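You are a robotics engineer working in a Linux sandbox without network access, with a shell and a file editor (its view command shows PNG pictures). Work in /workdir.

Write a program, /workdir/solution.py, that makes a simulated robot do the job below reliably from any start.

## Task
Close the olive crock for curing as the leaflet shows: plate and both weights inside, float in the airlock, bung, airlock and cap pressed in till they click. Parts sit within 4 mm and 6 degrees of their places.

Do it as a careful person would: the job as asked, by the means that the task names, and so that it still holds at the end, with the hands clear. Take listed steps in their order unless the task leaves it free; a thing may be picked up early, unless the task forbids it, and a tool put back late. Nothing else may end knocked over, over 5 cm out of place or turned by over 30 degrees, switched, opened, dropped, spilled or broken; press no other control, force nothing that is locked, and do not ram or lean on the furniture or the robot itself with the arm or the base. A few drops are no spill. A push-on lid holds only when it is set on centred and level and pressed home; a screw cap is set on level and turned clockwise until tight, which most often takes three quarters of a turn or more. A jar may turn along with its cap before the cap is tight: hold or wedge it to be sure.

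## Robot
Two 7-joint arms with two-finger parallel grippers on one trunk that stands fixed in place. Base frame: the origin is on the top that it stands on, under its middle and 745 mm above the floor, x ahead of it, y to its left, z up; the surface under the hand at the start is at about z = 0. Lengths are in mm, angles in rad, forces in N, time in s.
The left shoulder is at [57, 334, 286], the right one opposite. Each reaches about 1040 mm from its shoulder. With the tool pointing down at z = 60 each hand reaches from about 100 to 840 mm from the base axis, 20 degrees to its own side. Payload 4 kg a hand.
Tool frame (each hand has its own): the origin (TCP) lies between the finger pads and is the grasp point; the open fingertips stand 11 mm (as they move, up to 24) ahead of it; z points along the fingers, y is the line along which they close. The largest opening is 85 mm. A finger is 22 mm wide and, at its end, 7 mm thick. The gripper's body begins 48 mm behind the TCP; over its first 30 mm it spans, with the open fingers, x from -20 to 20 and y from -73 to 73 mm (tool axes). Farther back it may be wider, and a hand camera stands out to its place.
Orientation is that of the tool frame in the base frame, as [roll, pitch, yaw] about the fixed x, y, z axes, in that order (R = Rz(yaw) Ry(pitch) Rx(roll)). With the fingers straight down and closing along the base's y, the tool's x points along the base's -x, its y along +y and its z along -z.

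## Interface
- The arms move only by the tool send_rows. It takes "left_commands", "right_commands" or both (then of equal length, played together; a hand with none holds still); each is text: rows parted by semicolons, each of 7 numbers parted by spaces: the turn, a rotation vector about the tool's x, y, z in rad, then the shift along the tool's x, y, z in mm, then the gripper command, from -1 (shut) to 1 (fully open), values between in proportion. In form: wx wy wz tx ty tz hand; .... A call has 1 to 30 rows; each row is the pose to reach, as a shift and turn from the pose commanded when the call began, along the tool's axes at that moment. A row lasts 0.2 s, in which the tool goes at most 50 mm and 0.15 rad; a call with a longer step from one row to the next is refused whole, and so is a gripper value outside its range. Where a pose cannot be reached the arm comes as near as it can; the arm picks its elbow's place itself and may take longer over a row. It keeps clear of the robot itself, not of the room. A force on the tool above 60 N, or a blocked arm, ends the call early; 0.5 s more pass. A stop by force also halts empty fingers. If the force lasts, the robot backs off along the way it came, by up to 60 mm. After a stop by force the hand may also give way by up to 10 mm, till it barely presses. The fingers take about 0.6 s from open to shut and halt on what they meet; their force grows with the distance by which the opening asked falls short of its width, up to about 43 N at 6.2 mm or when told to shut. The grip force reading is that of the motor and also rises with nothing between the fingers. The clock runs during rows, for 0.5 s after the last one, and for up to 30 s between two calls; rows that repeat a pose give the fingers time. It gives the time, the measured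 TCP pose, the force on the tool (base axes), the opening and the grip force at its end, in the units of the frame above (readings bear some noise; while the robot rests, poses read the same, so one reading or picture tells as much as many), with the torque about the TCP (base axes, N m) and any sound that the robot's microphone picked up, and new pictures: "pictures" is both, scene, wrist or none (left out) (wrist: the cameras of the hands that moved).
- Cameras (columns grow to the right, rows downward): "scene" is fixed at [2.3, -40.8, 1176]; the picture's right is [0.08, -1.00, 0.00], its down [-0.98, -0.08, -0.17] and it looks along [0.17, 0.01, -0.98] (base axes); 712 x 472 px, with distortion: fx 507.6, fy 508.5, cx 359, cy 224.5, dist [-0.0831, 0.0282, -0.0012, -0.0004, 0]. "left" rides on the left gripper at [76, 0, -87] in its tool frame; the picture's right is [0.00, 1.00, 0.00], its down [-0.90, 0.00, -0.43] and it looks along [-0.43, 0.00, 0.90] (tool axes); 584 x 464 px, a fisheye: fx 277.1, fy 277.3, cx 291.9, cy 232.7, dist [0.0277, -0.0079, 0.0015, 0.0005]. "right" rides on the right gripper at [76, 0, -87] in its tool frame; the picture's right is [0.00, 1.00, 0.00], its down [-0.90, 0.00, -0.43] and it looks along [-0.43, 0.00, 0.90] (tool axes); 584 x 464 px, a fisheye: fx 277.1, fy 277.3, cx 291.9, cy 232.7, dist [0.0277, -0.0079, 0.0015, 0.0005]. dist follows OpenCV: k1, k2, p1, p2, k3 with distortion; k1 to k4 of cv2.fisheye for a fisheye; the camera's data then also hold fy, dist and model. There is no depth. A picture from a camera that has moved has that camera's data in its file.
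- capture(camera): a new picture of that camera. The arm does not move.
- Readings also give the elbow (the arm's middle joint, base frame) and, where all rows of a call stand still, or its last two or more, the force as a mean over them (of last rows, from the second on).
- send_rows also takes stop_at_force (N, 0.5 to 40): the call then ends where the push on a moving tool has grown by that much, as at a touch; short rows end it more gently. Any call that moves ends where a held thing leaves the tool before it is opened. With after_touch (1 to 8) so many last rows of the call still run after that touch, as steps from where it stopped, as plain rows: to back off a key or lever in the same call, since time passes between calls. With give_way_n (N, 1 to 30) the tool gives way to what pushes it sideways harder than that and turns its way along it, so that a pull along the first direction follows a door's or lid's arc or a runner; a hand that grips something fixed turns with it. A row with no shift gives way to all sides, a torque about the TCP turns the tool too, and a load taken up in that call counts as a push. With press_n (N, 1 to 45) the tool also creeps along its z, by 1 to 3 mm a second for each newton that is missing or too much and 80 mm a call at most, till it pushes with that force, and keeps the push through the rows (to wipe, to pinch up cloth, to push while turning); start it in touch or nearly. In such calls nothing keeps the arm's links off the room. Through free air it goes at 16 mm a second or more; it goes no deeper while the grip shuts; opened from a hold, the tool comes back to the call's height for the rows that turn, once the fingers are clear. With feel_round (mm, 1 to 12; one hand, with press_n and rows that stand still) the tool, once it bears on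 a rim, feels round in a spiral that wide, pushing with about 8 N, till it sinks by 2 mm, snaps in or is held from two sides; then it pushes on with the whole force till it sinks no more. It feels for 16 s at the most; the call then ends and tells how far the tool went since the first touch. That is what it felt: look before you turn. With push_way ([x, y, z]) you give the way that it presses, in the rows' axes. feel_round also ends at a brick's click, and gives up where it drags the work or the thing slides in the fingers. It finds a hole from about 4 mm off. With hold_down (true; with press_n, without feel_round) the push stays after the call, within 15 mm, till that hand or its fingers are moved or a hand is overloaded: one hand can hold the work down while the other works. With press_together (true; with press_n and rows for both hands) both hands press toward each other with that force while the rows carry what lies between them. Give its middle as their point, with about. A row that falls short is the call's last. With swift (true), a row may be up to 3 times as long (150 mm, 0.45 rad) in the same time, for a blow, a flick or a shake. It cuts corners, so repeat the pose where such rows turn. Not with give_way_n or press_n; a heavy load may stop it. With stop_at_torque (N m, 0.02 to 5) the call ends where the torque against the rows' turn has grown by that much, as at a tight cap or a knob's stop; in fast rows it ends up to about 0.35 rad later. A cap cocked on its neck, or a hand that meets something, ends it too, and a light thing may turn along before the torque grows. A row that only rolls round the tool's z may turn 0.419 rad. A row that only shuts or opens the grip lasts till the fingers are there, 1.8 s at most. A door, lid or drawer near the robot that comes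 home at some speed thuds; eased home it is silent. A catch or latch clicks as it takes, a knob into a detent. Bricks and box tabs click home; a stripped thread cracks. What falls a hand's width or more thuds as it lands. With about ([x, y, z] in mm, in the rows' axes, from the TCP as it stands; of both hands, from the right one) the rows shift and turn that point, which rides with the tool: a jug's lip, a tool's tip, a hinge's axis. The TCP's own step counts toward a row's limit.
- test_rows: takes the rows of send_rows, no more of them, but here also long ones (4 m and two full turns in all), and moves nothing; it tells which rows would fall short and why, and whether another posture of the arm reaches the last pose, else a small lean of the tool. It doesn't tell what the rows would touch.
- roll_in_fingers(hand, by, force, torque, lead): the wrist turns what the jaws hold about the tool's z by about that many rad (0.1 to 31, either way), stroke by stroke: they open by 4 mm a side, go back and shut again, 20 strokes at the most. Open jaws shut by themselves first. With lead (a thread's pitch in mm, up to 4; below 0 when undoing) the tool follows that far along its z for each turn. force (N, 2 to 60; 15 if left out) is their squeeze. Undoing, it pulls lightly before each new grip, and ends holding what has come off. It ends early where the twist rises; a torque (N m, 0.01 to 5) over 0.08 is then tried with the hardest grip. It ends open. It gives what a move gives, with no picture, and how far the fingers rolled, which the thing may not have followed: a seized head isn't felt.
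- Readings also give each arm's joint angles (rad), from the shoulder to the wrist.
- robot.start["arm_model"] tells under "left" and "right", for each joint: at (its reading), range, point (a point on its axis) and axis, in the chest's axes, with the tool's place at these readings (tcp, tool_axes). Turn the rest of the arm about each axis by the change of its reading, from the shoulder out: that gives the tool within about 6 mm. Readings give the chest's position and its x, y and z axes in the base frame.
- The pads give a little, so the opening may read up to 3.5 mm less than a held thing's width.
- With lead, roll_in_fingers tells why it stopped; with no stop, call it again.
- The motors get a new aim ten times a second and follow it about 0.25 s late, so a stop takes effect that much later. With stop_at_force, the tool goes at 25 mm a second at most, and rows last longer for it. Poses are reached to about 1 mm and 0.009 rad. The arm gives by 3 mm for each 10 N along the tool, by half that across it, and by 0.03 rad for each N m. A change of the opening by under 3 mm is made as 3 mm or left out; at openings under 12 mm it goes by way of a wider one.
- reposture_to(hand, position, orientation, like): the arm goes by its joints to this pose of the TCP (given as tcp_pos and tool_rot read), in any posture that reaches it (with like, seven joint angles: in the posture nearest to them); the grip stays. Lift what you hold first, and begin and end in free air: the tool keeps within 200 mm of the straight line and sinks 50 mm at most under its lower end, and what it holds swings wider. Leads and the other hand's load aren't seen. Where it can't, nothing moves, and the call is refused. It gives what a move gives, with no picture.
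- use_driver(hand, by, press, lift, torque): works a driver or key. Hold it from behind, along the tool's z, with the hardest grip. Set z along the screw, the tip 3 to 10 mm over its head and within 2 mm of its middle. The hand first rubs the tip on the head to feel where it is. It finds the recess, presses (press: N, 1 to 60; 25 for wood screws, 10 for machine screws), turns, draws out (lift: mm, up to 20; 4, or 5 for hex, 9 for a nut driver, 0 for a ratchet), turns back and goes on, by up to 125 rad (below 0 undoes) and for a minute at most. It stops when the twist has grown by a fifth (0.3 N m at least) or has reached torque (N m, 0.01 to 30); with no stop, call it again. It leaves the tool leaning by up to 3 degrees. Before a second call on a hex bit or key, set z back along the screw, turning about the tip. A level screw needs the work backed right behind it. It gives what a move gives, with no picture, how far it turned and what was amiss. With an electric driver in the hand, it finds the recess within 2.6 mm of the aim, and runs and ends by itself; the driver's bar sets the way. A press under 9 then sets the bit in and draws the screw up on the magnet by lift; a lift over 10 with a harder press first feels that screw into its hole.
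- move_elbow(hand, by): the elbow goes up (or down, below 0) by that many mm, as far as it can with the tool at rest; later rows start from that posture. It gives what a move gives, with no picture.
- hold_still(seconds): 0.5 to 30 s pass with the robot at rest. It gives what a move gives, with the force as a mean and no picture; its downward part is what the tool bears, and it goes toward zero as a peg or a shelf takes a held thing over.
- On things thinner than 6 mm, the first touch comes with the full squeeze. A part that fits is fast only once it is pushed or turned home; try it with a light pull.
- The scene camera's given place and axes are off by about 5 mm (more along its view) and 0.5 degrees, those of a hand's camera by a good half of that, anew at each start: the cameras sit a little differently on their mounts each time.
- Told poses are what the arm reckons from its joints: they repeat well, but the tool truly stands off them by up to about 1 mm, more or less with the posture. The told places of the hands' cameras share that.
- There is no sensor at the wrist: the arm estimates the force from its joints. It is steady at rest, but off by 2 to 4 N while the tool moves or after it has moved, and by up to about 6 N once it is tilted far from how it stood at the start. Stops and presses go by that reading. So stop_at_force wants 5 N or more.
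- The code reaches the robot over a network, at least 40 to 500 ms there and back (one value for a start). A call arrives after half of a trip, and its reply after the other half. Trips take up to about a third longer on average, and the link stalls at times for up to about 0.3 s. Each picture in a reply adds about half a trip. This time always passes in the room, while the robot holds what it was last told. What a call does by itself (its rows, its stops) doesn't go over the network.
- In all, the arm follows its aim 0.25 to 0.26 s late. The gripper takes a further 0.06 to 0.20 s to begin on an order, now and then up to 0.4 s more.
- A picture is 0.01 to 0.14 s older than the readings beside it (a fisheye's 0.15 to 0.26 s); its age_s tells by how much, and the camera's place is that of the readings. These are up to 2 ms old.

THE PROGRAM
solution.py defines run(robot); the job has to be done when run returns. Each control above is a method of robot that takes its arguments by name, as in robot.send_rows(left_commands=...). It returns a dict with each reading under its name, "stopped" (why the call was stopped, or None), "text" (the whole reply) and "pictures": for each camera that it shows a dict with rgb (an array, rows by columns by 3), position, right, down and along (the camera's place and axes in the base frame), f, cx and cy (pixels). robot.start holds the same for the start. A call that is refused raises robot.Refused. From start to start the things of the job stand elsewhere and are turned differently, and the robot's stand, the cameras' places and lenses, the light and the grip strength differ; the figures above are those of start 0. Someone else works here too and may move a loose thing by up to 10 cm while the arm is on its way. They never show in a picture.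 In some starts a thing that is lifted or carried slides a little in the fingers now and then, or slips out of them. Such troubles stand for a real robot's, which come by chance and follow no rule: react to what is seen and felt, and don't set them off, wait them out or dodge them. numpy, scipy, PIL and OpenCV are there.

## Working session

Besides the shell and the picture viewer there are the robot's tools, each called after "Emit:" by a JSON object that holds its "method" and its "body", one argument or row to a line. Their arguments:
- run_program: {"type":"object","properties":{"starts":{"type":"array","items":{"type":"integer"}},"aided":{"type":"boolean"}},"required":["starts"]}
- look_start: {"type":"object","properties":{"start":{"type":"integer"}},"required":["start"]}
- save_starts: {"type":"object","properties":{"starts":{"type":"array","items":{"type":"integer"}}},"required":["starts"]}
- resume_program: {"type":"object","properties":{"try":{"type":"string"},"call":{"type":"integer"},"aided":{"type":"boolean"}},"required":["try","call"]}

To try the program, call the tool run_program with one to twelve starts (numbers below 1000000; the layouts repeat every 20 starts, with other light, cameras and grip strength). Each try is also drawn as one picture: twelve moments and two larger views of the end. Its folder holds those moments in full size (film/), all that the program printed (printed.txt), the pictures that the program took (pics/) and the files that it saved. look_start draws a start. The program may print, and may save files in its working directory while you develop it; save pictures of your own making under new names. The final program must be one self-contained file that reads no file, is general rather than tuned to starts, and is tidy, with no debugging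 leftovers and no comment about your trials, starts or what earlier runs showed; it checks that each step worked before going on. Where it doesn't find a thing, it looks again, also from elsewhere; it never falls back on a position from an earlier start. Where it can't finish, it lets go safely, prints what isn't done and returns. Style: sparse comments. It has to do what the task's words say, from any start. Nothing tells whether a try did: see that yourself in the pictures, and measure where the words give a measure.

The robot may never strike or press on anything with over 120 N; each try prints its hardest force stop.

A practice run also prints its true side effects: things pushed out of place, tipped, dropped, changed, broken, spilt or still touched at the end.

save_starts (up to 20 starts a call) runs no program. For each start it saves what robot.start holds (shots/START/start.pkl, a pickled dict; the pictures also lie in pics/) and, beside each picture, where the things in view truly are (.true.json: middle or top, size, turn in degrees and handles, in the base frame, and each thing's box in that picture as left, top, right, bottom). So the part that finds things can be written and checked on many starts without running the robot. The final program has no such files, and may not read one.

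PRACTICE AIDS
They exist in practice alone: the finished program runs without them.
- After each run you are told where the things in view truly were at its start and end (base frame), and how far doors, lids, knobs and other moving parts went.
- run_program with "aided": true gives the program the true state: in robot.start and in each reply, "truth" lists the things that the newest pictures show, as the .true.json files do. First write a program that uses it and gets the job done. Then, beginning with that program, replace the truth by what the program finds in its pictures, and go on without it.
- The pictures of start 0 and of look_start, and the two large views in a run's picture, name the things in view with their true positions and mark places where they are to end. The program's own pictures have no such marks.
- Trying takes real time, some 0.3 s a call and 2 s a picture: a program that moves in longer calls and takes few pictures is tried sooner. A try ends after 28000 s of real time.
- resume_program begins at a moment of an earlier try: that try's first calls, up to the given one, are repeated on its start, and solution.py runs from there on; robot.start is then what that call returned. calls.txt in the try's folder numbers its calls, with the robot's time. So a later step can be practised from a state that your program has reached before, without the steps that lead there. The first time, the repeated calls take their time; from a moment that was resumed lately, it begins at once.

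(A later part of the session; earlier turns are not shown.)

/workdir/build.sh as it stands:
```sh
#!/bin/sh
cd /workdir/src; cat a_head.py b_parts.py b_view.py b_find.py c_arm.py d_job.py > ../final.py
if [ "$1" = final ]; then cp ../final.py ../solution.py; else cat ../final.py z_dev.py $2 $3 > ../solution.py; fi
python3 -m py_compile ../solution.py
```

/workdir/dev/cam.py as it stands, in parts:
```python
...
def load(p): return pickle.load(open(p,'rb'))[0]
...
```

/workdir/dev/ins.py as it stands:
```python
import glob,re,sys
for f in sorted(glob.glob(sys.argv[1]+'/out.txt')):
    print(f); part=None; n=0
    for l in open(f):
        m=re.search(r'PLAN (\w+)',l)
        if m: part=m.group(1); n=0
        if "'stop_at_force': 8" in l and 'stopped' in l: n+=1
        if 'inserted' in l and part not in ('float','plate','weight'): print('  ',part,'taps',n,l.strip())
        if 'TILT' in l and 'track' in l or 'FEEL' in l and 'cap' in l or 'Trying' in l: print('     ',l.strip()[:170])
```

Emit:
{"method": "run_program", "body": {
  "starts": [82,60,73,66,44,49,51,58],
  "aided": true
}}

```text
start 82: the program ran to its end; ended at 540 s after 333 calls; force stops 0; side effects: none; picture: runs/046_start82/film.png
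truly, at the start (base frame, mm): olive crock middle [384.0, -27.0, 58.0], turned -96.0 degrees; pressing plate middle [328.0, 342.0, 24.0], turned -63.0 degrees; half-moon weight middle [283.0, 174.0, 22.0], turned -129.0 degrees; half-moon weight middle [386.0, 194.0, 22.0], turned 87.0 degrees; crock lid middle [345.0, -353.0, 22.0], turned -90.0 degrees; airlock float middle [343.0, -503.0, 25.0], turned -90.0 degrees; rubber bung middle [198.0, -483.0, 14.0], turned -32.0 degrees; airlock body middle [440.0, -508.0, 38.0], turned -90.0 degrees; airlock cap middle [455.0, -420.0, 13.0], turned -90.0 degrees; olive crock leaflet middle [605.0, -73.0, 133.0], turned -90.0 degrees; airlock tray middle [355.0, -408.0, 11.0], turned -90.0 degrees
truly, at the end (base frame, mm): olive crock middle [384.0, -27.0, 58.0], turned -96.0 degrees; pressing plate middle [328.0, 342.0, 24.0], turned -63.0 degrees; half-moon weight middle [283.0, 174.0, 22.0], turned -129.0 degrees; half-moon weight middle [386.0, 194.0, 22.0], turned 87.0 degrees; crock lid middle [385.0, -28.0, 125.0], turned -47.0 degrees; airlock float middle [384.0, -28.0, 180.0], turned -15.0 degrees; rubber bung middle [385.0, -28.0, 144.0], turned 58.0 degrees; airlock body middle [385.0, -28.0, 174.0], turned -17.0 degrees; airlock cap middle [385.0, -28.0, 204.0], turned -29.0 degrees; balcony door left sash middle [289.0, 541.0, 362.0], slid to 0.0 (shut 0.0, open 600.0); weights tray middle [344.0, 269.0, 6.0], turned -93.0 degrees; airlock tray middle [353.0, -409.0, 11.0], turned -90.0 degrees
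truly, parts that move: balcony door left sash slides from 0 (shut) to 600 (open) mm: 0 at the start, 0 to 0 on the way, 0 at the end

start 60: the program ran to its end; ended at 496 s after 306 calls; force stops 0; side effects: none; picture: runs/046_start60/film.png
truly, at the start (base frame, mm): olive crock middle [397.0, 109.0, 58.0], turned 21.0 degrees; pressing plate middle [321.0, 521.0, 24.0], turned -57.0 degrees; half-moon weight middle [255.0, 353.0, 22.0], turned 36.0 degrees; half-moon weight middle [394.0, 380.0, 22.0], turned 93.0 degrees; crock lid middle [344.0, -156.0, 22.0], turned -90.0 degrees; airlock float middle [341.0, -306.0, 25.0], turned -90.0 degrees; rubber bung middle [104.0, -129.0, 14.0], turned -127.0 degrees; airlock body middle [437.0, -311.0, 38.0], turned -90.0 degrees; airlock cap middle [453.0, -223.0, 13.0], turned -90.0 degrees; olive crock leaflet middle [605.0, 127.0, 133.0], turned -90.0 degrees; airlock tray middle [353.0, -211.0, 11.0], turned -90.0 degrees
truly, at the end (base frame, mm): olive crock middle [397.0, 109.0, 58.0], turned 21.0 degrees; pressing plate middle [321.0, 521.0, 24.0], turned -57.0 degrees; half-moon weight middle [255.0, 353.0, 22.0], turned 36.0 degrees; half-moon weight middle [394.0, 380.0, 22.0], turned 93.0 degrees; crock lid middle [396.0, 109.0, 125.0], turned -67.0 degrees; airlock float middle [396.0, 107.0, 180.0], turned -41.0 degrees; rubber bung middle [396.0, 109.0, 144.0], turned -152.0 degrees; airlock body middle [396.0, 109.0, 174.0], turned -37.0 degrees; airlock cap middle [396.0, 109.0, 204.0], turned -50.0 degrees; balcony door left sash middle [289.0, 741.0, 362.0], slid to 0.0 (shut 0.0, open 600.0); weights tray middle [344.0, 450.0, 6.0], turned -87.0 degrees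; airlock tray middle [353.0, -211.0, 11.0], turned -90.0 degrees
truly, parts that move: balcony door left sash slides from 0 (shut) to 600 (open) mm: 0 at the start, 0 to 0 on the way, 0 at the end
Trying again: the right arm was stopped: stopped in row 1 (right hand): the held thing left the tool; the commanded pose is now the measured one

start 73: the program ran to its end; ended at 562 s after 289 calls; force stops 0; side effects: none; picture: runs/046_start73/film.png
truly, at the start (base frame, mm): olive crock middle [341.0, -147.0, 58.0], turned -88.0 degrees; pressing plate middle [271.0, 269.0, 24.0], turned -63.0 degrees; half-moon weight middle [222.0, 128.0, 22.0], turned -93.0 degrees; half-moon weight middle [330.0, 122.0, 22.0], turned 87.0 degrees; crock lid middle [295.0, -403.0, 22.0], turned -90.0 degrees; airlock float middle [293.0, -553.0, 25.0], turned -90.0 degrees; rubber bung middle [222.0, -540.0, 19.0], turned 21.0 degrees; airlock body middle [390.0, -558.0, 38.0], turned -90.0 degrees; airlock cap middle [405.0, -470.0, 13.0], turned -90.0 degrees; olive crock leaflet middle [564.0, -115.0, 133.0], turned -90.0 degrees; airlock tray middle [305.0, -458.0, 11.0], turned -90.0 degrees; grooved pillar middle [246.0, -563.0, -110.0], turned -90.0 degrees; folded teal t-shirt middle [455.0, -456.0, -148.0], turned -91.0 degrees
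truly, at the end (base frame, mm): olive crock middle [341.0, -147.0, 58.0], turned -88.0 degrees; pressing plate middle [271.0, 269.0, 24.0], turned -63.0 degrees; half-moon weight middle [222.0, 128.0, 22.0], turned -93.0 degrees; half-moon weight middle [330.0, 122.0, 22.0], turned 87.0 degrees; crock lid middle [339.0, -147.0, 125.0], turned -42.0 degrees; airlock float middle [340.0, -146.0, 180.0], turned -17.0 degrees; rubber bung middle [339.0, -147.0, 144.0], turned 116.0 degrees; airlock body middle [339.0, -147.0, 174.0], turned -28.0 degrees; airlock cap middle [339.0, -147.0, 204.0], turned -45.0 degrees; balcony door left sash middle [239.0, 491.0, 362.0], slid to 0.0 (shut 0.0, open 600.0); airlock tray middle [305.0, -458.0, 11.0], turned -90.0 degrees; weights tray middle [287.0, 196.0, 6.0], turned -93.0 degrees
truly, parts that move: balcony door left sash slides from 0 (shut) to 600 (open) mm: 0 at the start, 0 to 0 on the way, 0 at the end

start 66: the program ran to its end; ended at 502 s after 312 calls; force stops 0; side effects: none; picture: runs/046_start66/film.png
truly, at the start (base frame, mm): olive crock middle [406.0, -73.0, 58.0], turned -100.0 degrees; pressing plate middle [316.0, 400.0, 24.0], turned -57.0 degrees; half-moon weight middle [283.0, 254.0, 22.0], turned -87.0 degrees; half-moon weight middle [391.0, 260.0, 22.0], turned 93.0 degrees; crock lid middle [345.0, -303.0, 22.0], turned -90.0 degrees; airlock float middle [343.0, -453.0, 25.0], turned -90.0 degrees; rubber bung middle [123.0, -193.0, 14.0], turned -119.0 degrees; airlock body middle [440.0, -458.0, 38.0], turned -90.0 degrees; airlock cap middle [455.0, -370.0, 13.0], turned -90.0 degrees; olive crock leaflet middle [605.0, -23.0, 133.0], turned -90.0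 degrees; airlock tray middle [355.0, -358.0, 11.0], turned -90.0 degrees
truly, at the end (base frame, mm): olive crock middle [406.0, -73.0, 58.0], turned -100.0 degrees; pressing plate middle [316.0, 400.0, 24.0], turned -57.0 degrees; half-moon weight middle [283.0, 254.0, 22.0], turned -87.0 degrees; half-moon weight middle [391.0, 260.0, 22.0], turned 93.0 degrees; crock lid middle [404.0, -72.0, 125.0], turned -53.0 degrees; airlock float middle [406.0, -71.0, 180.0], turned -32.0 degrees; rubber bung middle [404.0, -72.0, 144.0], turned -157.0 degrees; airlock body middle [405.0, -72.0, 174.0], turned -39.0 degrees; airlock cap middle [405.0, -72.0, 204.0], turned -71.0 degrees; balcony door left sash middle [289.0, 591.0, 362.0], slid to 0.0 (shut 0.0, open 600.0); weights tray middle [340.0, 329.0, 6.0], turned -87.0 degrees; airlock tray middle [355.0, -358.0, 11.0], turned -90.0 degrees
truly, parts that move: balcony door left sash slides from 0 (shut) to 600 (open) mm: 0 at the start, 0 to 0 on the way, 0 at the end

start 44: the program ran to its end; ended at 500 s after 293 calls; force stops 0; side effects: none; picture: runs/046_start44/film.png
truly, at the start (base frame, mm): olive crock middle [387.0, -52.0, 58.0], turned -86.0 degrees; pressing plate middle [323.0, 414.0, 24.0], turned -60.0 degrees; half-moon weight middle [282.0, 270.0, 22.0], turned -90.0 degrees; half-moon weight middle [390.0, 271.0, 22.0], turned 90.0 degrees; crock lid middle [345.0, -303.0, 22.0], turned -90.0 degrees; airlock float middle [343.0, -453.0, 25.0], turned -90.0 degrees; rubber bung middle [146.0, -301.0, 14.0], turned -164.0 degrees; airlock body middle [440.0, -458.0, 38.0], turned -90.0 degrees; airlock cap middle [455.0, -370.0, 13.0], turned -90.0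 degrees; olive crock leaflet middle [612.0, -10.0, 133.0], turned -90.0 degrees; airlock tray middle [355.0, -358.0, 11.0], turned -90.0 degrees
truly, at the end (base frame, mm): olive crock middle [387.0, -52.0, 58.0], turned -86.0 degrees; pressing plate middle [323.0, 414.0, 24.0], turned -60.0 degrees; half-moon weight middle [282.0, 270.0, 22.0], turned -90.0 degrees; half-moon weight middle [390.0, 271.0, 22.0], turned 90.0 degrees; crock lid middle [387.0, -53.0, 125.0], turned -49.0 degrees; airlock float middle [388.0, -54.0, 180.0], turned -16.0 degrees; rubber bung middle [387.0, -53.0, 144.0], turned -153.0 degrees; airlock body middle [387.0, -53.0, 174.0], turned -34.0 degrees; airlock cap middle [387.0, -53.0, 204.0], turned -20.0 degrees; balcony door left sash middle [289.0, 591.0, 362.0], slid to 0.0 (shut 0.0, open 600.0); weights tray middle [344.0, 342.0, 6.0], turned -90.0 degrees; airlock tray middle [355.0, -358.0, 11.0], turned -90.0 degrees
truly, parts that move: balcony door left sash slides from 0 (shut) to 600 (open) mm: 0 at the start, 0 to 0 on the way, 0 at the end
Trying again: row 1 steps farther than a row can; nothing moved

start 49: the program ran to its end; ended at 527 s after 277 calls; force stops 0; side effects: none; picture: runs/046_start49/film.png
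truly, at the start (base frame, mm): olive crock middle [397.0, 193.0, 58.0], turned 2.0 degrees; pressing plate middle [316.0, 556.0, 24.0], turned -65.0 degrees; half-moon weight middle [236.0, 390.0, 22.0], turned 153.0 degrees; half-moon weight middle [370.0, 407.0, 22.0], turned 85.0 degrees; crock lid middle [345.0, -153.0, 22.0], turned -90.0 degrees; airlock float middle [343.0, -303.0, 25.0], turned -90.0 degrees; rubber bung middle [94.0, -117.0, 14.0], turned 39.0 degrees; airlock body middle [440.0, -308.0, 38.0], turned -90.0 degrees; airlock cap middle [455.0, -220.0, 13.0], turned -90.0 degrees; olive crock leaflet middle [612.0, 214.0, 133.0], turned -90.0 degrees; weights tray middle [330.0, 483.0, 6.0], turned -95.0 degrees; airlock tray middle [355.0, -208.0, 11.0], turned -90.0 degrees; balcony door left sash middle [289.0, 741.0, 362.0], slid to 0.0 (shut 0.0, open 600.0)
truly, at the end (base frame, mm): olive crock middle [397.0, 193.0, 58.0], turned 2.0 degrees; pressing plate middle [316.0, 556.0, 24.0], turned -65.0 degrees; half-moon weight middle [236.0, 390.0, 22.0], turned 153.0 degrees; half-moon weight middle [370.0, 407.0, 22.0], turned 85.0 degrees; crock lid middle [396.0, 192.0, 125.0], turned -63.0 degrees; airlock float middle [396.0, 193.0, 180.0], turned -40.0 degrees; rubber bung middle [396.0, 192.0, 144.0], turned 50.0 degrees; airlock body middle [396.0, 192.0, 174.0], turned -33.0 degrees; airlock cap middle [396.0, 192.0, 204.0], turned -49.0 degrees; balcony door left sash middle [289.0, 741.0, 362.0], slid to 0.0 (shut 0.0, open 600.0); weights tray middle [330.0, 483.0, 6.0], turned -95.0 degrees; airlock tray middle [355.0, -208.0, 11.0], turned -90.0 degrees
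truly, parts that move: balcony door left sash slides from 0 (shut) to 600 (open) mm: 0 at the start, 0 to 0 on the way, 0 at the end

start 51: the program ran to its end; ended at 507 s after 291 calls; force stops 0; side effects: none; picture: runs/046_start51/film.png
truly, at the start (base frame, mm): olive crock middle [393.0, 168.0, 58.0], turned -16.0 degrees; pressing plate middle [329.0, 569.0, 24.0], turned -60.0 degrees; half-moon weight middle [258.0, 385.0, 22.0], turned 149.0 degrees; half-moon weight middle [395.0, 425.0, 22.0], turned 90.0 degrees; crock lid middle [345.0, -153.0, 22.0], turned -90.0 degrees; airlock float middle [343.0, -303.0, 25.0], turned -90.0 degrees; rubber bung middle [225.0, -151.0, 19.0], turned -19.0 degrees; airlock body middle [440.0, -308.0, 38.0], turned -90.0 degrees; airlock cap middle [455.0, -220.0, 13.0], turned -90.0 degrees; olive crock leaflet middle [605.0, 127.0, 133.0], turned -90.0 degrees; airlock tray middle [355.0, -208.0, 11.0], turned -90.0 degrees; weights tray middle [348.0, 497.0, 6.0], turned -90.0 degrees
truly, at the end (base frame, mm): olive crock middle [393.0, 168.0, 58.0], turned -16.0 degrees; pressing plate middle [329.0, 569.0, 24.0], turned -60.0 degrees; half-moon weight middle [258.0, 385.0, 22.0], turned 149.0 degrees; half-moon weight middle [395.0, 425.0, 22.0], turned 90.0 degrees; crock lid middle [392.0, 167.0, 125.0], turned -64.0 degrees; airlock float middle [392.0, 167.0, 180.0], turned -40.0 degrees; rubber bung middle [392.0, 167.0, 144.0], turned -7.0 degrees; airlock body middle [392.0, 167.0, 174.0], turned -33.0 degrees; airlock cap middle [392.0, 167.0, 204.0], turned -50.0 degrees; balcony door left sash middle [289.0, 741.0, 362.0], slid to 0.0 (shut 0.0, open 600.0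); weights tray middle [348.0, 497.0, 6.0], turned -90.0 degrees; airlock tray middle [355.0, -208.0, 11.0], turned -90.0 degrees
truly, parts that move: balcony door left sash slides from 0 (shut) to 600 (open) mm: 0 at the start, 0 to 0 on the way, 0 at the end

start 58: the program ran to its end; ended at 490 s after 289 calls; force stops 0; side effects: none; picture: runs/046_start58/film.png
truly, at the start (base frame, mm): olive crock middle [411.0, 131.0, 58.0], turned -90.0 degrees; pressing plate middle [307.0, 559.0, 24.0], turned -65.0 degrees; half-moon weight middle [223.0, 398.0, 22.0], turned 141.0 degrees; half-moon weight middle [362.0, 410.0, 22.0], turned 85.0 degrees; crock lid middle [345.0, -153.0, 22.0], turned -90.0 degrees; airlock float middle [343.0, -303.0, 25.0], turned -90.0 degrees; rubber bung middle [153.0, -166.0, 14.0], turned 67.0 degrees; airlock body middle [440.0, -308.0, 38.0], turned -90.0 degrees; airlock cap middle [455.0, -220.0, 13.0], turned -90.0 degrees; airlock tray middle [355.0, -208.0, 11.0], turned -90.0 degrees; olive crock leaflet middle [605.0, 127.0, 133.0], turned -90.0 degrees
truly, at the end (base frame, mm): olive crock middle [411.0, 130.0, 58.0], turned -90.0 degrees; pressing plate middle [307.0, 559.0, 24.0], turned -65.0 degrees; half-moon weight middle [223.0, 398.0, 22.0], turned 141.0 degrees; half-moon weight middle [362.0, 410.0, 22.0], turned 85.0 degrees; crock lid middle [409.0, 131.0, 125.0], turned -67.0 degrees; airlock float middle [411.0, 130.0, 180.0], turned -43.0 degrees; rubber bung middle [409.0, 131.0, 144.0], turned 60.0 degrees; airlock body middle [409.0, 131.0, 174.0], turned -38.0 degrees; airlock cap middle [409.0, 131.0, 204.0], turned -55.0 degrees; balcony door left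 sash middle [289.0, 741.0, 362.0], slid to 0.0 (shut 0.0, open 600.0); weights tray middle [321.0, 486.0, 6.0], turned -95.0 degrees; airlock tray middle [355.0, -208.0, 11.0], turned -90.0 degrees
truly, parts that move: balcony door left sash slides from 0 (shut) to 600 (open) mm: 0 at the start, 0 to 0 on the way, 0 at the end
```

```bash
cd /workdir && cp final_v1.py solution.py; python3 dev/ins.py 'runs/046*'
```

```text
runs/046_start44/out.txt
   lid taps 0 inserted True off [-0.3, 0.2, 0.4] foot-seat 0.4
      Trying again: row 1 steps farther than a row can; nothing moved
   bung taps 2 inserted True off [0.5, 0.5, 3.0] foot-seat 3.0
   airlock taps 1 inserted True off [-0.1, 0.4, 2.4] foot-seat 2.4
   cap taps 1 inserted True off [-0.7, 0.4, 1.1] foot-seat 1.1
      FEEL before cap [0.2 0.7] [[387, -52, 58, 0], [387, -53, 125, 0], [388, -54, 180, 0], [386, -54, 205, 0]]
runs/046_start49/out.txt
   lid taps 0 inserted True off [0.2, 0.4, 1.0] foot-seat 1.0
   bung taps 1 inserted True off [-0.6, 0.1, -0.9] foot-seat -0.9
   airlock taps 1 inserted True off [0.3, 0.4, 2.4] foot-seat 2.4
   cap taps 1 inserted True off [0.6, 0.3, 0.9] foot-seat 0.9
      FEEL before cap [ 0.2 -0.8] [[397, 193, 58, 0], [397, 193, 125, 0], [396, 194, 180, 0], [397, 193, 205, 0]]
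runs/046_start51/out.txt
   lid taps 0 inserted True off [0.1, -0.4, 0.1] foot-seat 0.1
   bung taps 4 inserted True off [-1.0, 0.2, 1.9] foot-seat 1.9
   airlock taps 1 inserted True off [0.2, -0.0, 2.1] foot-seat 2.1
   cap taps 1 inserted True off [-0.0, 0.4, 0.8] foot-seat 0.8
      FEEL before cap [-0.3  0.1] [[393, 168, 58, 0], [392, 167, 125, 0], [392, 167, 180, 0], [391, 167, 205, 0]]
runs/046_start58/out.txt
   lid taps 0 inserted True off [0.4, 0.3, -0.0] foot-seat -0.0
   bung taps 3 inserted True off [-0.2, 0.6, 1.2] foot-seat 1.2
   airlock taps 1 inserted True off [-0.2, -0.5, 2.2] foot-seat 2.2
   cap taps 1 inserted True off [0.4, 0.2, 0.4] foot-seat 0.4
      FEEL before cap [1.4 2.1] [[411, 130, 58, 0], [409, 129, 125, 0], [411, 130, 180, 0], [408, 130, 205, 0]]
runs/046_start60/out.txt
      Trying again: the right arm was stopped: stopped in row 1 (right hand): the held thing left the tool; the commanded pose is now the measured one
   lid taps 0 inserted True off [0.1, 0.3, -0.3] foot-seat -0.3
   bung taps 3 inserted True off [-0.6, 0.0, 0.6] foot-seat 0.6
   airlock taps 1 inserted True off [-0.4, -0.3, 2.2] foot-seat 2.2
   cap taps 1 inserted True off [0.9, 0.1, -0.1] foot-seat -0.1
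      FEEL before cap [0.1 1.1] [[397, 109, 58, 0], [396, 109, 125, 0], [397, 107, 180, 0], [396, 109, 206, 1]]
runs/046_start66/out.txt
   lid taps 0 inserted True off [0.1, 0.4, 0.0] foot-seat 0.0
   bung taps 8 inserted True off [-1.3, -0.7, 1.4] foot-seat 1.4
   airlock taps 1 inserted True off [0.2, -0.4, 2.1] foot-seat 2.1
   cap taps 1 inserted True off [-0.3, 0.1, 0.9] foot-seat 0.9
      FEEL before cap [-1.8  3.7] [[406, -73, 58, 0], [406, -75, 125, 0], [407, -75, 180, 0], [407, -75, 205, 0]]
runs/046_start73/out.txt
   lid taps 0 inserted True off [-0.5, 0.4, 0.1] foot-seat 0.1
      track #23 [0.1, -0.8, 36.3] foot-seat 7.8 gap 29.5 err=[-0.2, -0.7, -0.9] TILT=2
   bung taps 3 inserted True off [-0.1, 0.3, 0.5] foot-seat 0.5
   airlock taps 1 inserted True off [0.0, 0.6, 1.7] foot-seat 1.7
      track #46 [-0.2, -0.9, 24.2] foot-seat 7.4 gap 43.2 err=[0.3, -1.5, 0.3] TILT=6
      track #47 [-0.0, -0.8, 24.0] foot-seat 2.8 gap 43.2 err=[0.5, -1.2, 0.7] TILT=5
   cap taps 2 inserted True off [0.4, 0.2, 2.8] foot-seat 2.8
      FEEL before cap [-2.1  3.1] [[341, -147, 58, 0], [341, -150, 125, 0], [342, -149, 180, 0], [341, -151, 207, 5]]
runs/046_start82/out.txt
   lid taps 0 inserted True off [0.7, 0.3, 0.5] foot-seat 0.5
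      track #22 [3.2, -0.1, 41.7] foot-seat 38.4 gap 28.0 err=[-0.7, -3.0, -1.9] TILT=2
      track #23 [3.7, -0.1, 41.2] foot-seat 20.2 gap 28.8 err=[0.2, -1.9, -1.7] TILT=3
      track #24 [3.8, -0.1, 41.0] foot-seat 7.5 gap 28.8 err=[-0.0, -2.5, -1.2] TILT=3
   bung taps 6 inserted True off [-0.1, -0.3, 0.9] foot-seat 0.9
   airlock taps 1 inserted True off [-0.2, 0.2, 2.3] foot-seat 2.3
   cap taps 1 inserted True off [0.7, 0.5, 0.8] foot-seat 0.8
      FEEL before cap [0.6 1.5] [[384, -27, 58, 0], [384, -29, 125, 0], [384, -28, 180, 0], [384, -29, 205, 0]]
```

```bash
cd /workdir && grep -n "Trying again" -B14 -A14 runs/046_start44/out.txt | cut -c1-260; grep -n "PLAN cap" -B3 -A14 runs/046_start82/out.txt | cut -c1-200; python3 - <<'EOF'
import json
L=json.load(open('/workdir/runs/046_start82/log.json'))
last=None
for i,r in enumerate(L):
    t=[x['centre'] for x in r['truth'] or [] if x['name']=='airlock tray']
    if t and t!=last: print(i,r['tag'],r['clock'],t); last=t
EOF
```

```text
50-  identify 1 tilt 0 yaw 0 [0.68] [147.0, -303.0, -0.0] err=[0.6, -2.0, -0.4]
51-   155.8 right  p=[163.3, -279.6, 241.0] F=[-1.7, 0.5, 3.0] gap=85.3 ["right hand out of reach, approached as far as the arm can: row 9 (row 9: the arm would meet the robot's body; short by 4.0 mm and 0.105 rad)"]
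52-   157.1 right  p=[163.4, -279.5, 241.0] F=[-1.6, 0.5, 2.9] gap=85.3 ["right hand out of reach, approached as far as the arm can: row 2 (row 2: the arm would meet the robot's body; short by 3.0 mm and 0.07 rad)"]
53-   157.9 right  p=[163.4, -279.5, 241.0] F=[-1.6, 0.5, 2.9] gap=85.3 ["right hand out of reach, approached as far as the arm can: row 1 (row 1: the arm would meet the robot's body; short by 17.0 mm and 0.105 rad"]
54-   158.8 right  p=[163.4, -279.5, 241.0] F=[-1.7, 0.6, 2.9] gap=85.3 ["right hand out of reach, approached as far as the arm can: row 1 (row 1: the arm would meet the robot's body; short by 17.0 mm and 0.105 rad"]
55-   159.7 right  p=[163.4, -279.5, 241.0] F=[-1.7, 0.5, 2.9] gap=85.3 ["right hand out of reach, approached as far as the arm can: row 1 (row 1: the arm would meet the robot's body; short by 17.0 mm and 0.105 rad"]
56-   160.6 right  p=[163.4, -279.5, 241.0] F=[-1.8, 0.6, 3.0] gap=85.3 ["right hand out of reach, approached as far as the arm can: row 1 (row 1: the arm would meet the robot's body; short by 17.0 mm and 0.105 rad"]
57-   find #15 bung t0 r20: 0.67 [146.7, -302.5, -0.1] err=[0.7, -1.5, -0.1]
58-   find #15 bung t61 r20: 0.42 [145.0, -318.5, 7.4] err=[0.9, -5.9, 0.4]
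59-   find #16 bung t0 r20: 0.86 [146.9, -301.4, 0.2] err=[0.9, -0.4, 0.2]
60-   find #16 bung t61 r20: 0.64 [147.0, -318.0, 9.6] err=[0.8, -5.2, 2.6]
61-  identify 2 tilt 0 yaw 0 [0.79, 0.93] [147.0, -302.0, 0.0] err=[0.9, -0.7, 0.2]
62-   168.0 right  p=[160.8, -272.7, 241.3] F=[-0.8, -2.3, 0.5] gap=85.3 ["right hand out of reach, approached as far as the arm can: row 20 (row 20: the arm would meet the robot's body; short by 0.0 mm and 0.087 ra"]
63-   170.3 right  p=[159.9, -271.3, 241.2] F=[-1.9, -0.8, 0.6] gap=85.3 ["right hand out of reach, approached as far as the arm can: row 5 (row 5: the arm would meet the robot's body; short by 0.0 mm and 0.087 rad)"]
64:Trying again: row 1 steps farther than a row can; nothing moved
65-   find #17 bung t0 r20: 0.65 [146.0, -301.7, -0.1] err=[0.0, -0.7, -0.1]
66-   find #17 bung t61 r20: 0.46 [134.1, -291.8, 9.4] err=[-2.5, 2.0, 2.4]
67-  identify 1 tilt 0 yaw 0 [0.77] [146.0, -302.0, -0.0] err=[-0.2, -0.6, -0.3]
68-   187.5 right  p=[173.5, -317.5, 240.7] F=[-1.6, 0.3, 1.4] gap=85.3 ["right hand out of reach, approached as far as the arm can: row 3 (row 3: the arm would meet the robot's body; short by 0.0 mm and 0.122 rad)"]
69-   188.4 right  p=[173.5, -317.5, 240.7] F=[-1.6, 0.3, 1.4] gap=85.3 ["right hand out of reach, approached as far as the arm can: row 1 (row 1: the arm would meet the robot's body; short by 13.0 mm and 0.105 rad"]
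70-   189.3 right  p=[173.5, -317.5, 240.7] F=[-1.5, 0.3, 1.4] gap=85.3 ["right hand out of reach, approached as far as the arm can: row 1 (row 1: the arm would meet the robot's body; short by 13.0 mm and 0.105 rad"]
71-   190.2 right  p=[173.5, -317.5, 240.7] F=[-1.5, 0.2, 1.4] gap=85.3 ["right hand out of reach, approached as far as the arm can: row 1 (row 1: the arm would meet the robot's body; short by 13.0 mm and 0.105 rad"]
72-   191.0 right  p=[173.5, -317.5, 240.7] F=[-1.6, 0.3, 1.4] gap=85.3 ["right hand out of reach, approached as far as the arm can: row 1 (row 1: the arm would meet the robot's body; short by 13.0 mm and 0.105 rad"]
73-   find #17 bung t0 r20: 0.65 [146.0, -301.7, -0.1] err=[0.0, -0.7, -0.1]
74-   find #17 bung t61 r20: 0.46 [134.6, -292.0, 9.9] err=[-2.2, 1.6, 2.9]
75-   find #18 bung t0 r20: 0.86 [147.0, -301.1, 1.2] err=[1.0, -0.1, 1.2]
76-   find #18 bung t61 r20: 0.65 [133.3, -310.6, 9.9] err=[-3.0, -2.8, 3.0]
77-   find #18 bung t90 r20: 0.46 [161.2, -298.0, 18.1] err=[2.2, -0.4, 4.6]
78-   find #18 bung t180 r20: 0.52 [145.9, -302.0, 32.6] err=[-0.1, -1.0, 5.6]
147-   inserted True off [0.1, 0.5, 21.8] foot-seat 21.8
148-   find #41 float t0 r15: 0.93 [384.7, -29.0, 160.0] err=[0.7, -1.0, 0.0]
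149- 451.1 DONE float off [0.0, 0.3, 0.0]
150: 451.1 PLAN cap at [457.0, -420.0, 2.0] tilt 0 lean 0 relay False twist 1.27 room 21
151-   find #42 cap t0 r25: 0.93 [453.9, -420.8, 4.5] err=[0.9, 0.2, -0.5]
152-   469.7 right {'stop_at_force': 10} p=[454.3, -420.7, 64.8] F=[-0.8, 0.8, 1.0] gap=66.4 
153-   find #43 cap t0 r12: 0.95 [453.6, -420.4, 4.5] err=[0.6, 0.6, -0.5]
154-   473.1 right {'stop_at_force': 10} p=[453.2, -420.0, 29.4] F=[0.4, 0.8, 1.4] gap=66.4 
155-   find #44 cap t0 r12: 0.93 [453.8, -420.6, 5.7] err=[0.8, 0.4, 0.7]
156-   held [-0.3, 0.0, 25.1] gap 43.2 from [453.7, -420.7, 5.7] err=[0.7, 0.3, 0.7]
157-   track #45 [-0.4, -0.0, 20.5] foot-seat 42.8 gap 42.9 err=[-0.5, -0.0, 0.0]
158-   find #45 airlock t0 r20: 0.93 [383.2, -29.1, 143.0] err=[-0.8, -0.1, 0.0]
159-   track #46 [-0.5, 0.0, 20.6] foot-seat 16.5 gap 42.9 err=[-0.4, 0.5, 0.1]
160-   500.9 right {'stop_at_force': 8} p=[384.4, -29.4, 218.4] F=[-0.6, 0.0, 2.9] gap=42.9 ["stopped in row 29 (right hand): the force on the tool changed by as much as was asked; the commanded pose 
161-   inserted True off [0.7, 0.5, 0.8] foot-seat 0.8
162-  FEEL before cap [0.6 1.5] [[384, -27, 58, 0], [384, -29, 125, 0], [384, -28, 180, 0], [384, -29, 205, 0]]
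163-   506.4 right {'stop_at_force': 6} p=[385.4, -28.2, 219.1] F=[-2.2, -0.2, 0.1] gap=42.9 
164-  FEEL after  [ 0.1 -0. ] [1.3 1.9 0. ] [[384, -27, 58, 0], [385, -28, 125, 0], [384, -28, 180, 0], [384, -28, 205, 0]]
0 survey<persist  8.8 [[355.0, -408.0, 11.0]]
22 track<aim bung 206.8 [[354.0, -409.0, 11.0]]
31 track<aim airlock 331.6 [[353.0, -409.0, 11.0]]
```

```bash
cd /workdir && ./build.sh final && cat src/b_view.py src/b_find.py && awk 'length>120' solution.py; python3 -m pyflakes solution.py 2>&1 | head; grep -n "#" solution.py; wc -l solution.py
```

```text
def sample(image, pixels):
    pixels = pixels.astype(np.float32)
    return cv2.remap(image, pixels[..., 0], pixels[..., 1], cv2.INTER_LINEAR, borderMode=cv2.BORDER_REPLICATE)


def rim(points, eye):
    """Those points of a convex piece that form its outline as seen from the eye, in order."""
    rays = points - eye
    along = unit(rays.mean(0))
    across = unit(np.cross(along, np.eye(3)[np.abs(along).argmin()]))
    flat = rays @ np.c_[across, np.cross(along, across)] / (rays @ along)[:, None]
    return points[cv2.convexHull(1000 * flat.astype(np.float32), returnPoints=False)[:, 0]]


def walk(corners, step):
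    """Evenly spaced points round a closed line, with the way that it runs at each."""
    closed = np.vstack([corners, corners[:1]])
    run = np.r_[0, np.cumsum(np.linalg.norm(np.diff(closed, axis=0), axis=1))]
    at = np.arange(step / 2, run[-1], step)
    point = lambda s: np.stack([np.interp(s % run[-1], run, column) for column in closed.T], 1)
    return point(at), unit(point(at + 0.5) - point(at - 0.5))


def camera_of(picture):
    return Pose(picture['position'], np.c_[picture['right'], picture['down'], picture['along']])


class View:
    """A hand camera's picture; hidden marks what the hand covers."""

    def __init__(self, picture, mount, tool, gap):
        self.lens, self.mount, self.tool = picture, mount, tool
        self.told = camera_of(picture)
        rgb = cv2.GaussianBlur(picture['rgb'].astype(np.float32) / 255, (0, 0), 0.7)
        self.lab, self.hsv = cv2.cvtColor(rgb, cv2.COLOR_RGB2Lab), cv2.cvtColor(rgb, cv2.COLOR_RGB2HSV)
        self.hidden = np.ones(rgb.shape[:2], np.uint8)
        cv2.circle(self.hidden, (int(picture['cx']), int(picture['cy'])), int(picture['f']), 0, -1)
        cv2.rectangle(self.hidden, (0, 0), rgb.shape[1::-1], 1, 7)
        tip = fingertip(gap)
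        for side in (-1, 1):
            joints = [(11, gap / 2, gap / 2 + 8, tip), (11, gap / 2, gap / 2 + 14, tip - 22),
                      (14, gap / 2, gap / 2 + 22, tip - 42), (20, 0.4 * gap, gap / 2 + 30, tip - 52), (22, 0, 76, -64)]
            for pair in zip(joints, joints[1:]):
                self.cover(self.hidden, tool.place([(x, side * y, z) for wide, *span, z in pair
                                                    for x in (-wide, wide) for y in span]))
        self.cover(self.hidden, tool.place(slab(76, 150, -48, -70) * [0.6, 1, 1]))

    @property
    def camera(self):
        return self.told @ self.mount

    def project(self, points):
        x, y, z = np.moveaxis(self.camera.inverse().place(points), -1, 0)
        aside = np.hypot(x, y) + 1e-9
        angle = np.minimum(np.arctan2(aside, z), 1.6)
        scale = angle * np.polyval([*self.lens['dist'][::-1], 1], angle ** 2) / aside
        return np.stack([x * scale * self.lens['f'] + self.lens['cx'],
                         y * scale * self.lens['fy'] + self.lens['cy']], -1)

    def cover(self, mask, points):
        line = np.round(self.project(walk(rim(points, self.camera.p), 4)[0])).astype(np.int32)
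        cv2.fillPoly(mask, [line], 1)
        cv2.polylines(mask, [line], True, 1, 4)

    def hide(self, part, pose):
        for points, _ in part.pieces:
            self.cover(self.hidden, pose.place(points))

    def outline(self, part, pose, masked=True):
        """The part's visible edge points, the ways that its edges run there, and their shades."""
        eye = pose.inverse().place(self.camera.p)
        hidden, found = self.hidden * masked, []
        for piece, shade in sorted(part.pieces, key=lambda piece: abs(piece[0][:, 2].mean() - eye[2])):
            points, ways = walk(rim(piece, eye), max(np.linalg.norm(eye) / 130, part.radius / 30))
            free = sample(hidden, self.project(pose.place(points))[None])[0] == 0
            found.append(np.c_[points, ways, np.full(len(points), shade)][free])
            if np.ptp(piece[:, 2]):
                self.cover(hidden, pose.place(piece))
        found = np.vstack(found)
        return found[:, :3], found[:, 3:6], found[:, 6]

    def edges(self, part, pose, reach):
        """For each edge point of the part: the nearby edge in the picture, and how sharp it is."""
        points, ways, shades = self.outline(part, pose)
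        pixels, steps = self.project(pose.place(points)), np.arange(-reach - 1, reach + 1.1, 0.5)
        normals = unit(self.project(pose.place(points + 0.5 * ways)) - pixels)[:, ::-1] * [1, -1]
        if not len(points):
            return points, normals, pixels, shades
        strip = pixels[:, None] + steps[:, None] * normals[:, None]
        colours = sum(sample(self.lab, strip + side * normals[:, None, ::-1] * [1, -1]) for side in (-1.2, 0, 1.2)) / 3
        change, steps = colours[:, :-2] - colours[:, 2:], steps[1:-1]
        sharp = np.linalg.norm(change, axis=2) * (change[..., 0] * shades[:, None] >= 0)
        peaks = sharp[:, 1:-1] * (sharp[:, 1:-1] >= np.maximum(sharp[:, :-2], sharp[:, 2:]))
        best = 1 + np.argmax(peaks * np.exp(-(steps[1:-1] / reach) ** 2), axis=1)
        before, at, after = (sharp[np.arange(len(best)), best + k] for k in (-1, 0, 1))
        offset = steps[best] + np.clip(0.25 * (after - before) / np.maximum(2 * at - before - after, 1e-6), -0.25, 0.25)
        return points, normals, pixels + offset[:, None] * normals, at * (at >= np.maximum(before, after))

    def matches(self, part, pose):
        """Which points of the part's visible outline lie on an edge of the picture."""
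        points, _, targets, sharp = self.edges(part, pose, 4)
        return (np.linalg.norm(self.project(pose.place(points)) - targets, axis=1) < 1) & (sharp > 1)

    def agreement(self, part, pose):
        matches = self.matches(part, pose)
        return matches.sum() / (len(matches) + 5)


def fit(part, views, guess, spread, axes=np.eye(3), mount_spread=(0,) * 6, reaches=(5, 3, 2, 2), seeds=None):
    """Moves the part's model, and the camera's mount if it is free, till the outlines lie on the pictures' edges."""
    spread = np.r_[spread, mount_spread].astype(float)
    basis = np.diag(spread)[spread > 0]
    x = np.zeros(len(basis))

    def moved(x):
        step = x @ basis
        for view in views if any(mount_spread) else ():
            view.mount = Pose(step[6:9], turn(step[9:]))
        return Pose(guess.p + axes @ step[:3], turn(axes @ step[3:6]) @ guess.R)

    def misses(x):
        pose = moved(x)
        return np.concatenate([np.sum((view.project(pose.place(points)) - targets) * normals, 1)
                               for view, (points, normals, targets, _) in zip(views, edges)])

    for reach in reaches:
        edges = [view.edges(part, pose, reach) for view, pose in zip(views, seeds or [moved(x)] * len(views))]
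        seeds = None
        trust = np.concatenate([sharp ** 2 / (sharp ** 2 + 4) * 150 / (len(sharp) + 20) for *_, sharp in edges])
        miss = misses(x)
        slope = np.stack([(misses(x + 0.01 * axis) - miss) / 0.01 for axis in np.eye(len(x))], 1)
        step = np.zeros(len(x))
        for width in (10 * reach, reach, reach / 2, reach / 4, reach / 4):
            weight = trust / (1 + ((miss + slope @ step) / width) ** 2) ** 2
            step = -np.linalg.solve(slope.T * weight @ slope + np.eye(len(x)), slope.T * weight @ miss + x)
        x += step
    return moved(x)


CREDIBLE = 0.42


def vote(view, part, poses, centre, reach):
    """Slides each pose's outline over the level square round the centre; gives the best places with their scores."""
    eye = view.camera.p
    outlines = [view.outline(part, pose, False)[:2] for pose in poses]
    level = np.median(poses[0].place(outlines[0][0])[:, 2])
    flat = lambda points: (eye + (points - eye) * ((level - eye[2]) / (points[:, 2] - eye[2]))[:, None])[:, :2]
    cell = max(np.linalg.norm(eye - poses[0].p) / 330, (reach + part.radius) / 260)
    middle = part.middle(poses[0])[:2]
    size = int(max(np.abs(flat(pose.place(o[0])) - middle).max() for o, pose in zip(outlines, poses)) / cell) + 3
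    steps = cell * np.arange(-int(reach / cell) - size, int(reach / cell) + size + 1)
    ground = np.stack([*np.meshgrid(centre[0] + steps, centre[1] + steps), np.full((len(steps),) * 2, level)], -1)
    pixels = view.project(ground)
    seen = sample(view.hidden, pixels) == 0
    dx, dy = (cv2.Sobel(sample(view.lab, pixels), cv2.CV_32F, k, 1 - k, scale=1 / 8) for k in (1, 0))
    grain = ((dx + 1j * dy) ** 2).sum(2) / ((dx ** 2 + dy ** 2).sum(2) + 3) * seen
    tinted = (part.tinted(sample(view.hsv, pixels)) & seen).astype(np.float32)
    slide = lambda image, kernel: cv2.filter2D(np.float32(image), -1, np.float32(kernel))[size:-size, size:-size]
    scores = []
    for (points, ways), pose in zip(outlines, poses):
        spots = flat(pose.place(points))
        ways = unit(flat(pose.place(points + ways)) - spots)
        spots = np.round((spots - middle) / cell).astype(np.int32) + size
        edge, face = np.zeros((2 * size + 1,) * 2, complex), np.zeros((2 * size + 1,) * 2, np.uint8)
        np.add.at(edge, (spots[:, 1], spots[:, 0]), -(ways @ [1, 1j]) ** 2 / len(spots))
        cv2.fillConvexPoly(face, cv2.convexHull(spots), 1)
        shown = np.maximum(slide(seen, face / face.sum()), 0.4)
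        scores.append((slide(grain.real, edge.real) + slide(grain.imag, edge.imag)) / shown
                      * np.clip(slide(tinted, face / face.sum()) / shown / 0.4, 0, 1))
    best, which = np.max(scores, 0), np.argmax(scores, 0)
    peaks = np.argwhere((best == cv2.dilate(best, np.ones((size | 1,) * 2))) & (best > 0.12))
    found = [(best[i, j], poses[which[i, j]] + [*(ground[i + size, j + size, :2] - middle), 0]) for i, j in peaks]
    return sorted(found, key=lambda item: -item[0])


def find(view, part, poses, centre, reach, rise=3):
    """The part's poses near the centre that the picture bears out, with their qualities, the best first."""
    found = []
    for score, rough in vote(view, part, poses, centre, reach)[:4 if reach > 30 else 2]:
        if reach > 30 and score > 0.25:
            there = [pose + (part.middle(rough) - part.middle(pose)) for pose in poses]
            score, rough = (vote(view, part, there, part.middle(rough), 8) + [(score, rough)])[0]
        pose = fit(part, [view], rough, (3, 3, rise, 0, 0, 0.1 * part.swivels(rough)))
        found.append(((view.agreement(part, pose) + score) / 2, pose))
    return sorted((item for item in found if item[0] > CREDIBLE), key=lambda item: -item[0])


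def rest_pose(part, at, tilt, yaw):
    """The part at rest with its middle over that point, tipped toward heading(yaw)."""
    R = turn([0, np.radians(tilt), 0])
    level = 3 - part.lowest(R[2]) if tilt else part.stands
    return upright(at * FLAT, yaw) @ Pose([-R[0, 2] * part.height / 2, 0, level], R)


def rest_poses(part, at, tilt):
    yaws = np.arange(0, 2 * np.pi, 0.2) if tilt % 180 else np.arange(0, part.period or 0.1, 0.13)
    return [rest_pose(part, at, tilt, yaw) for yaw in yaws]


def swivelled(part, pose, yaw):
    return upright(part.middle(pose), yaw) @ (pose + -part.middle(pose))


def relocate(view, part, pose, reach, rise=2.5, swivel=0.1):
    """The part's pose near where it is expected, or None."""
    swivel *= part.swivels(pose)
    poses = [swivelled(part, pose, yaw) for yaw in {-swivel, 0, swivel}]
    found = find(view, part, poses, part.middle(pose), reach, rise)
    return found[0][1] if found else None


def righted(views, part, pose):
    """A cup's outline is the same both ways up; its mouth is the end that is less evenly lit."""
    ends = {0: [], part.height: []}
    for view in views:
        facing = unit(view.camera.p - part.middle(pose)) @ pose.R[:, 2]
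        if abs(facing) > 0.5:
            end = part.height * (facing > 0)
            points = np.vstack([disc(0.75 * part.radius * share ** 0.5, end) for share in np.linspace(0.05, 1, 6)])
            light, plane = sample(view.lab, view.project(pose.place(points))[None])[0, :, 0], points * FLAT + UP
            mottle = light - plane @ np.linalg.lstsq(plane, light, rcond=None)[0]
            ends[end].append(np.ptp(np.percentile(mottle, (15, 85))) / (np.median(light) + 10))
    foot, top = (np.mean(unevenness or 0.18) for unevenness in ends.values())
    return pose if foot >= top else pose @ Pose(part.height * UP, turn([0, np.pi, 0]))


def identify(views, part, groups, at, reach, levels):
    """The pose that explains the pictures best, or None: like one of the groups' poses, near that point,
    and with its underside between these levels."""
    poses = [pose for view in views for group in groups for _, pose in find(view, part, group, at, reach)[:1]]
    poses += [swivelled(part, pose, np.pi) for pose in poses if part.topples and part.swivels(pose)]
    rock = 0 if part.topples else 0.2
    poses = [fit(part, views, pose, (3, 3, 2, rock, rock, 0.1 * part.swivels(pose)), reaches=(5, 5, 3, 2, 2))
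             for pose in poses]
    poses = [pose for pose in poses if levels[0] < pose.p[2] + part.lowest(pose.R[2]) < levels[1]]
    best = max(poses, key=lambda pose: sum(np.sum(view.matches(part, pose) - 0.35) for view in views), default=None)
    return righted(views, part, best) if best and part in CUPS else best


def credible(views, part, pose):
    return bool(views and pose) and np.median([view.agreement(part, pose) for view in views]) > CREDIBLE
python3.13: No module named pyflakes
104:    pieces: tuple       # convex point sets, each with its shade against what surrounds it
105:    colour: tuple       # ranges of hue, saturation and value
106:    stands: float = 0   # usual height of the foot when loose
107:    seat: float = 0     # height of the foot when fitted
108:    width: float = 0    # between the fingers
109:    hold: float = 0     # height at which the fingers take it
110:    floor: float = 0    # height that the fingertips keep above
111:    period: float = 0   # turn after which it looks the same; 0 if round
112:    tips: float = 0     # opening at which the fingertips press it till it clicks
113:    squeeze: float = 0  # opening asked for while it is held
114:    play: float = 22    # how much wider than the part the fingers open round it
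115:    quality: float = 0.5  # that a match needs in a survey
117:    tilts: tuple = (0,)  # at which it can come to rest, in degrees
432:        self.missed = []  # orientations in which the arm has fallen short
433:        self.edge = abs(self.shoulder[1]) + 120  # the room is known to be free up to this y
638:    doubtful: bool = False  # it may have toppled and hasn't had a close look yet
639:    view: View = None       # the picture in which it was measured in its seat
640:    rest: Pose = None       # where it is to be laid down for a better grasp
641:    bumps: tuple = ()       # closing lines with which the fingers came down on something
642:    tries: int = 0          # how often the hand has gone for it
643:    balks: int = 0          # how often it has not gone in with this grasp
680:        self.spare = None   # a free, flat spot
681:        self.fallen = None  # what has slipped out over the crock
837:                with suppress(Trouble):     # a picture from nearby will do
997:        if part is FLOAT:   # the fingers don't fit into the airlock, so the float sinks the rest of the way
1000:        if part.tips:       # a hard landing on the rim would cock it in the fingers
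1057:        if arm.clicked or seen and part is FLOAT:   # held by its seat, so it is the lid that has slid a little
1066:            if part is FLOAT and thing.pose.apart(base.pose) < 6:   # it has dropped into its seat
1120:        if arm.load.balks and part in CUPS and part.swivels(pose):   # its two ends may have been mixed up
1157 solution.py
```

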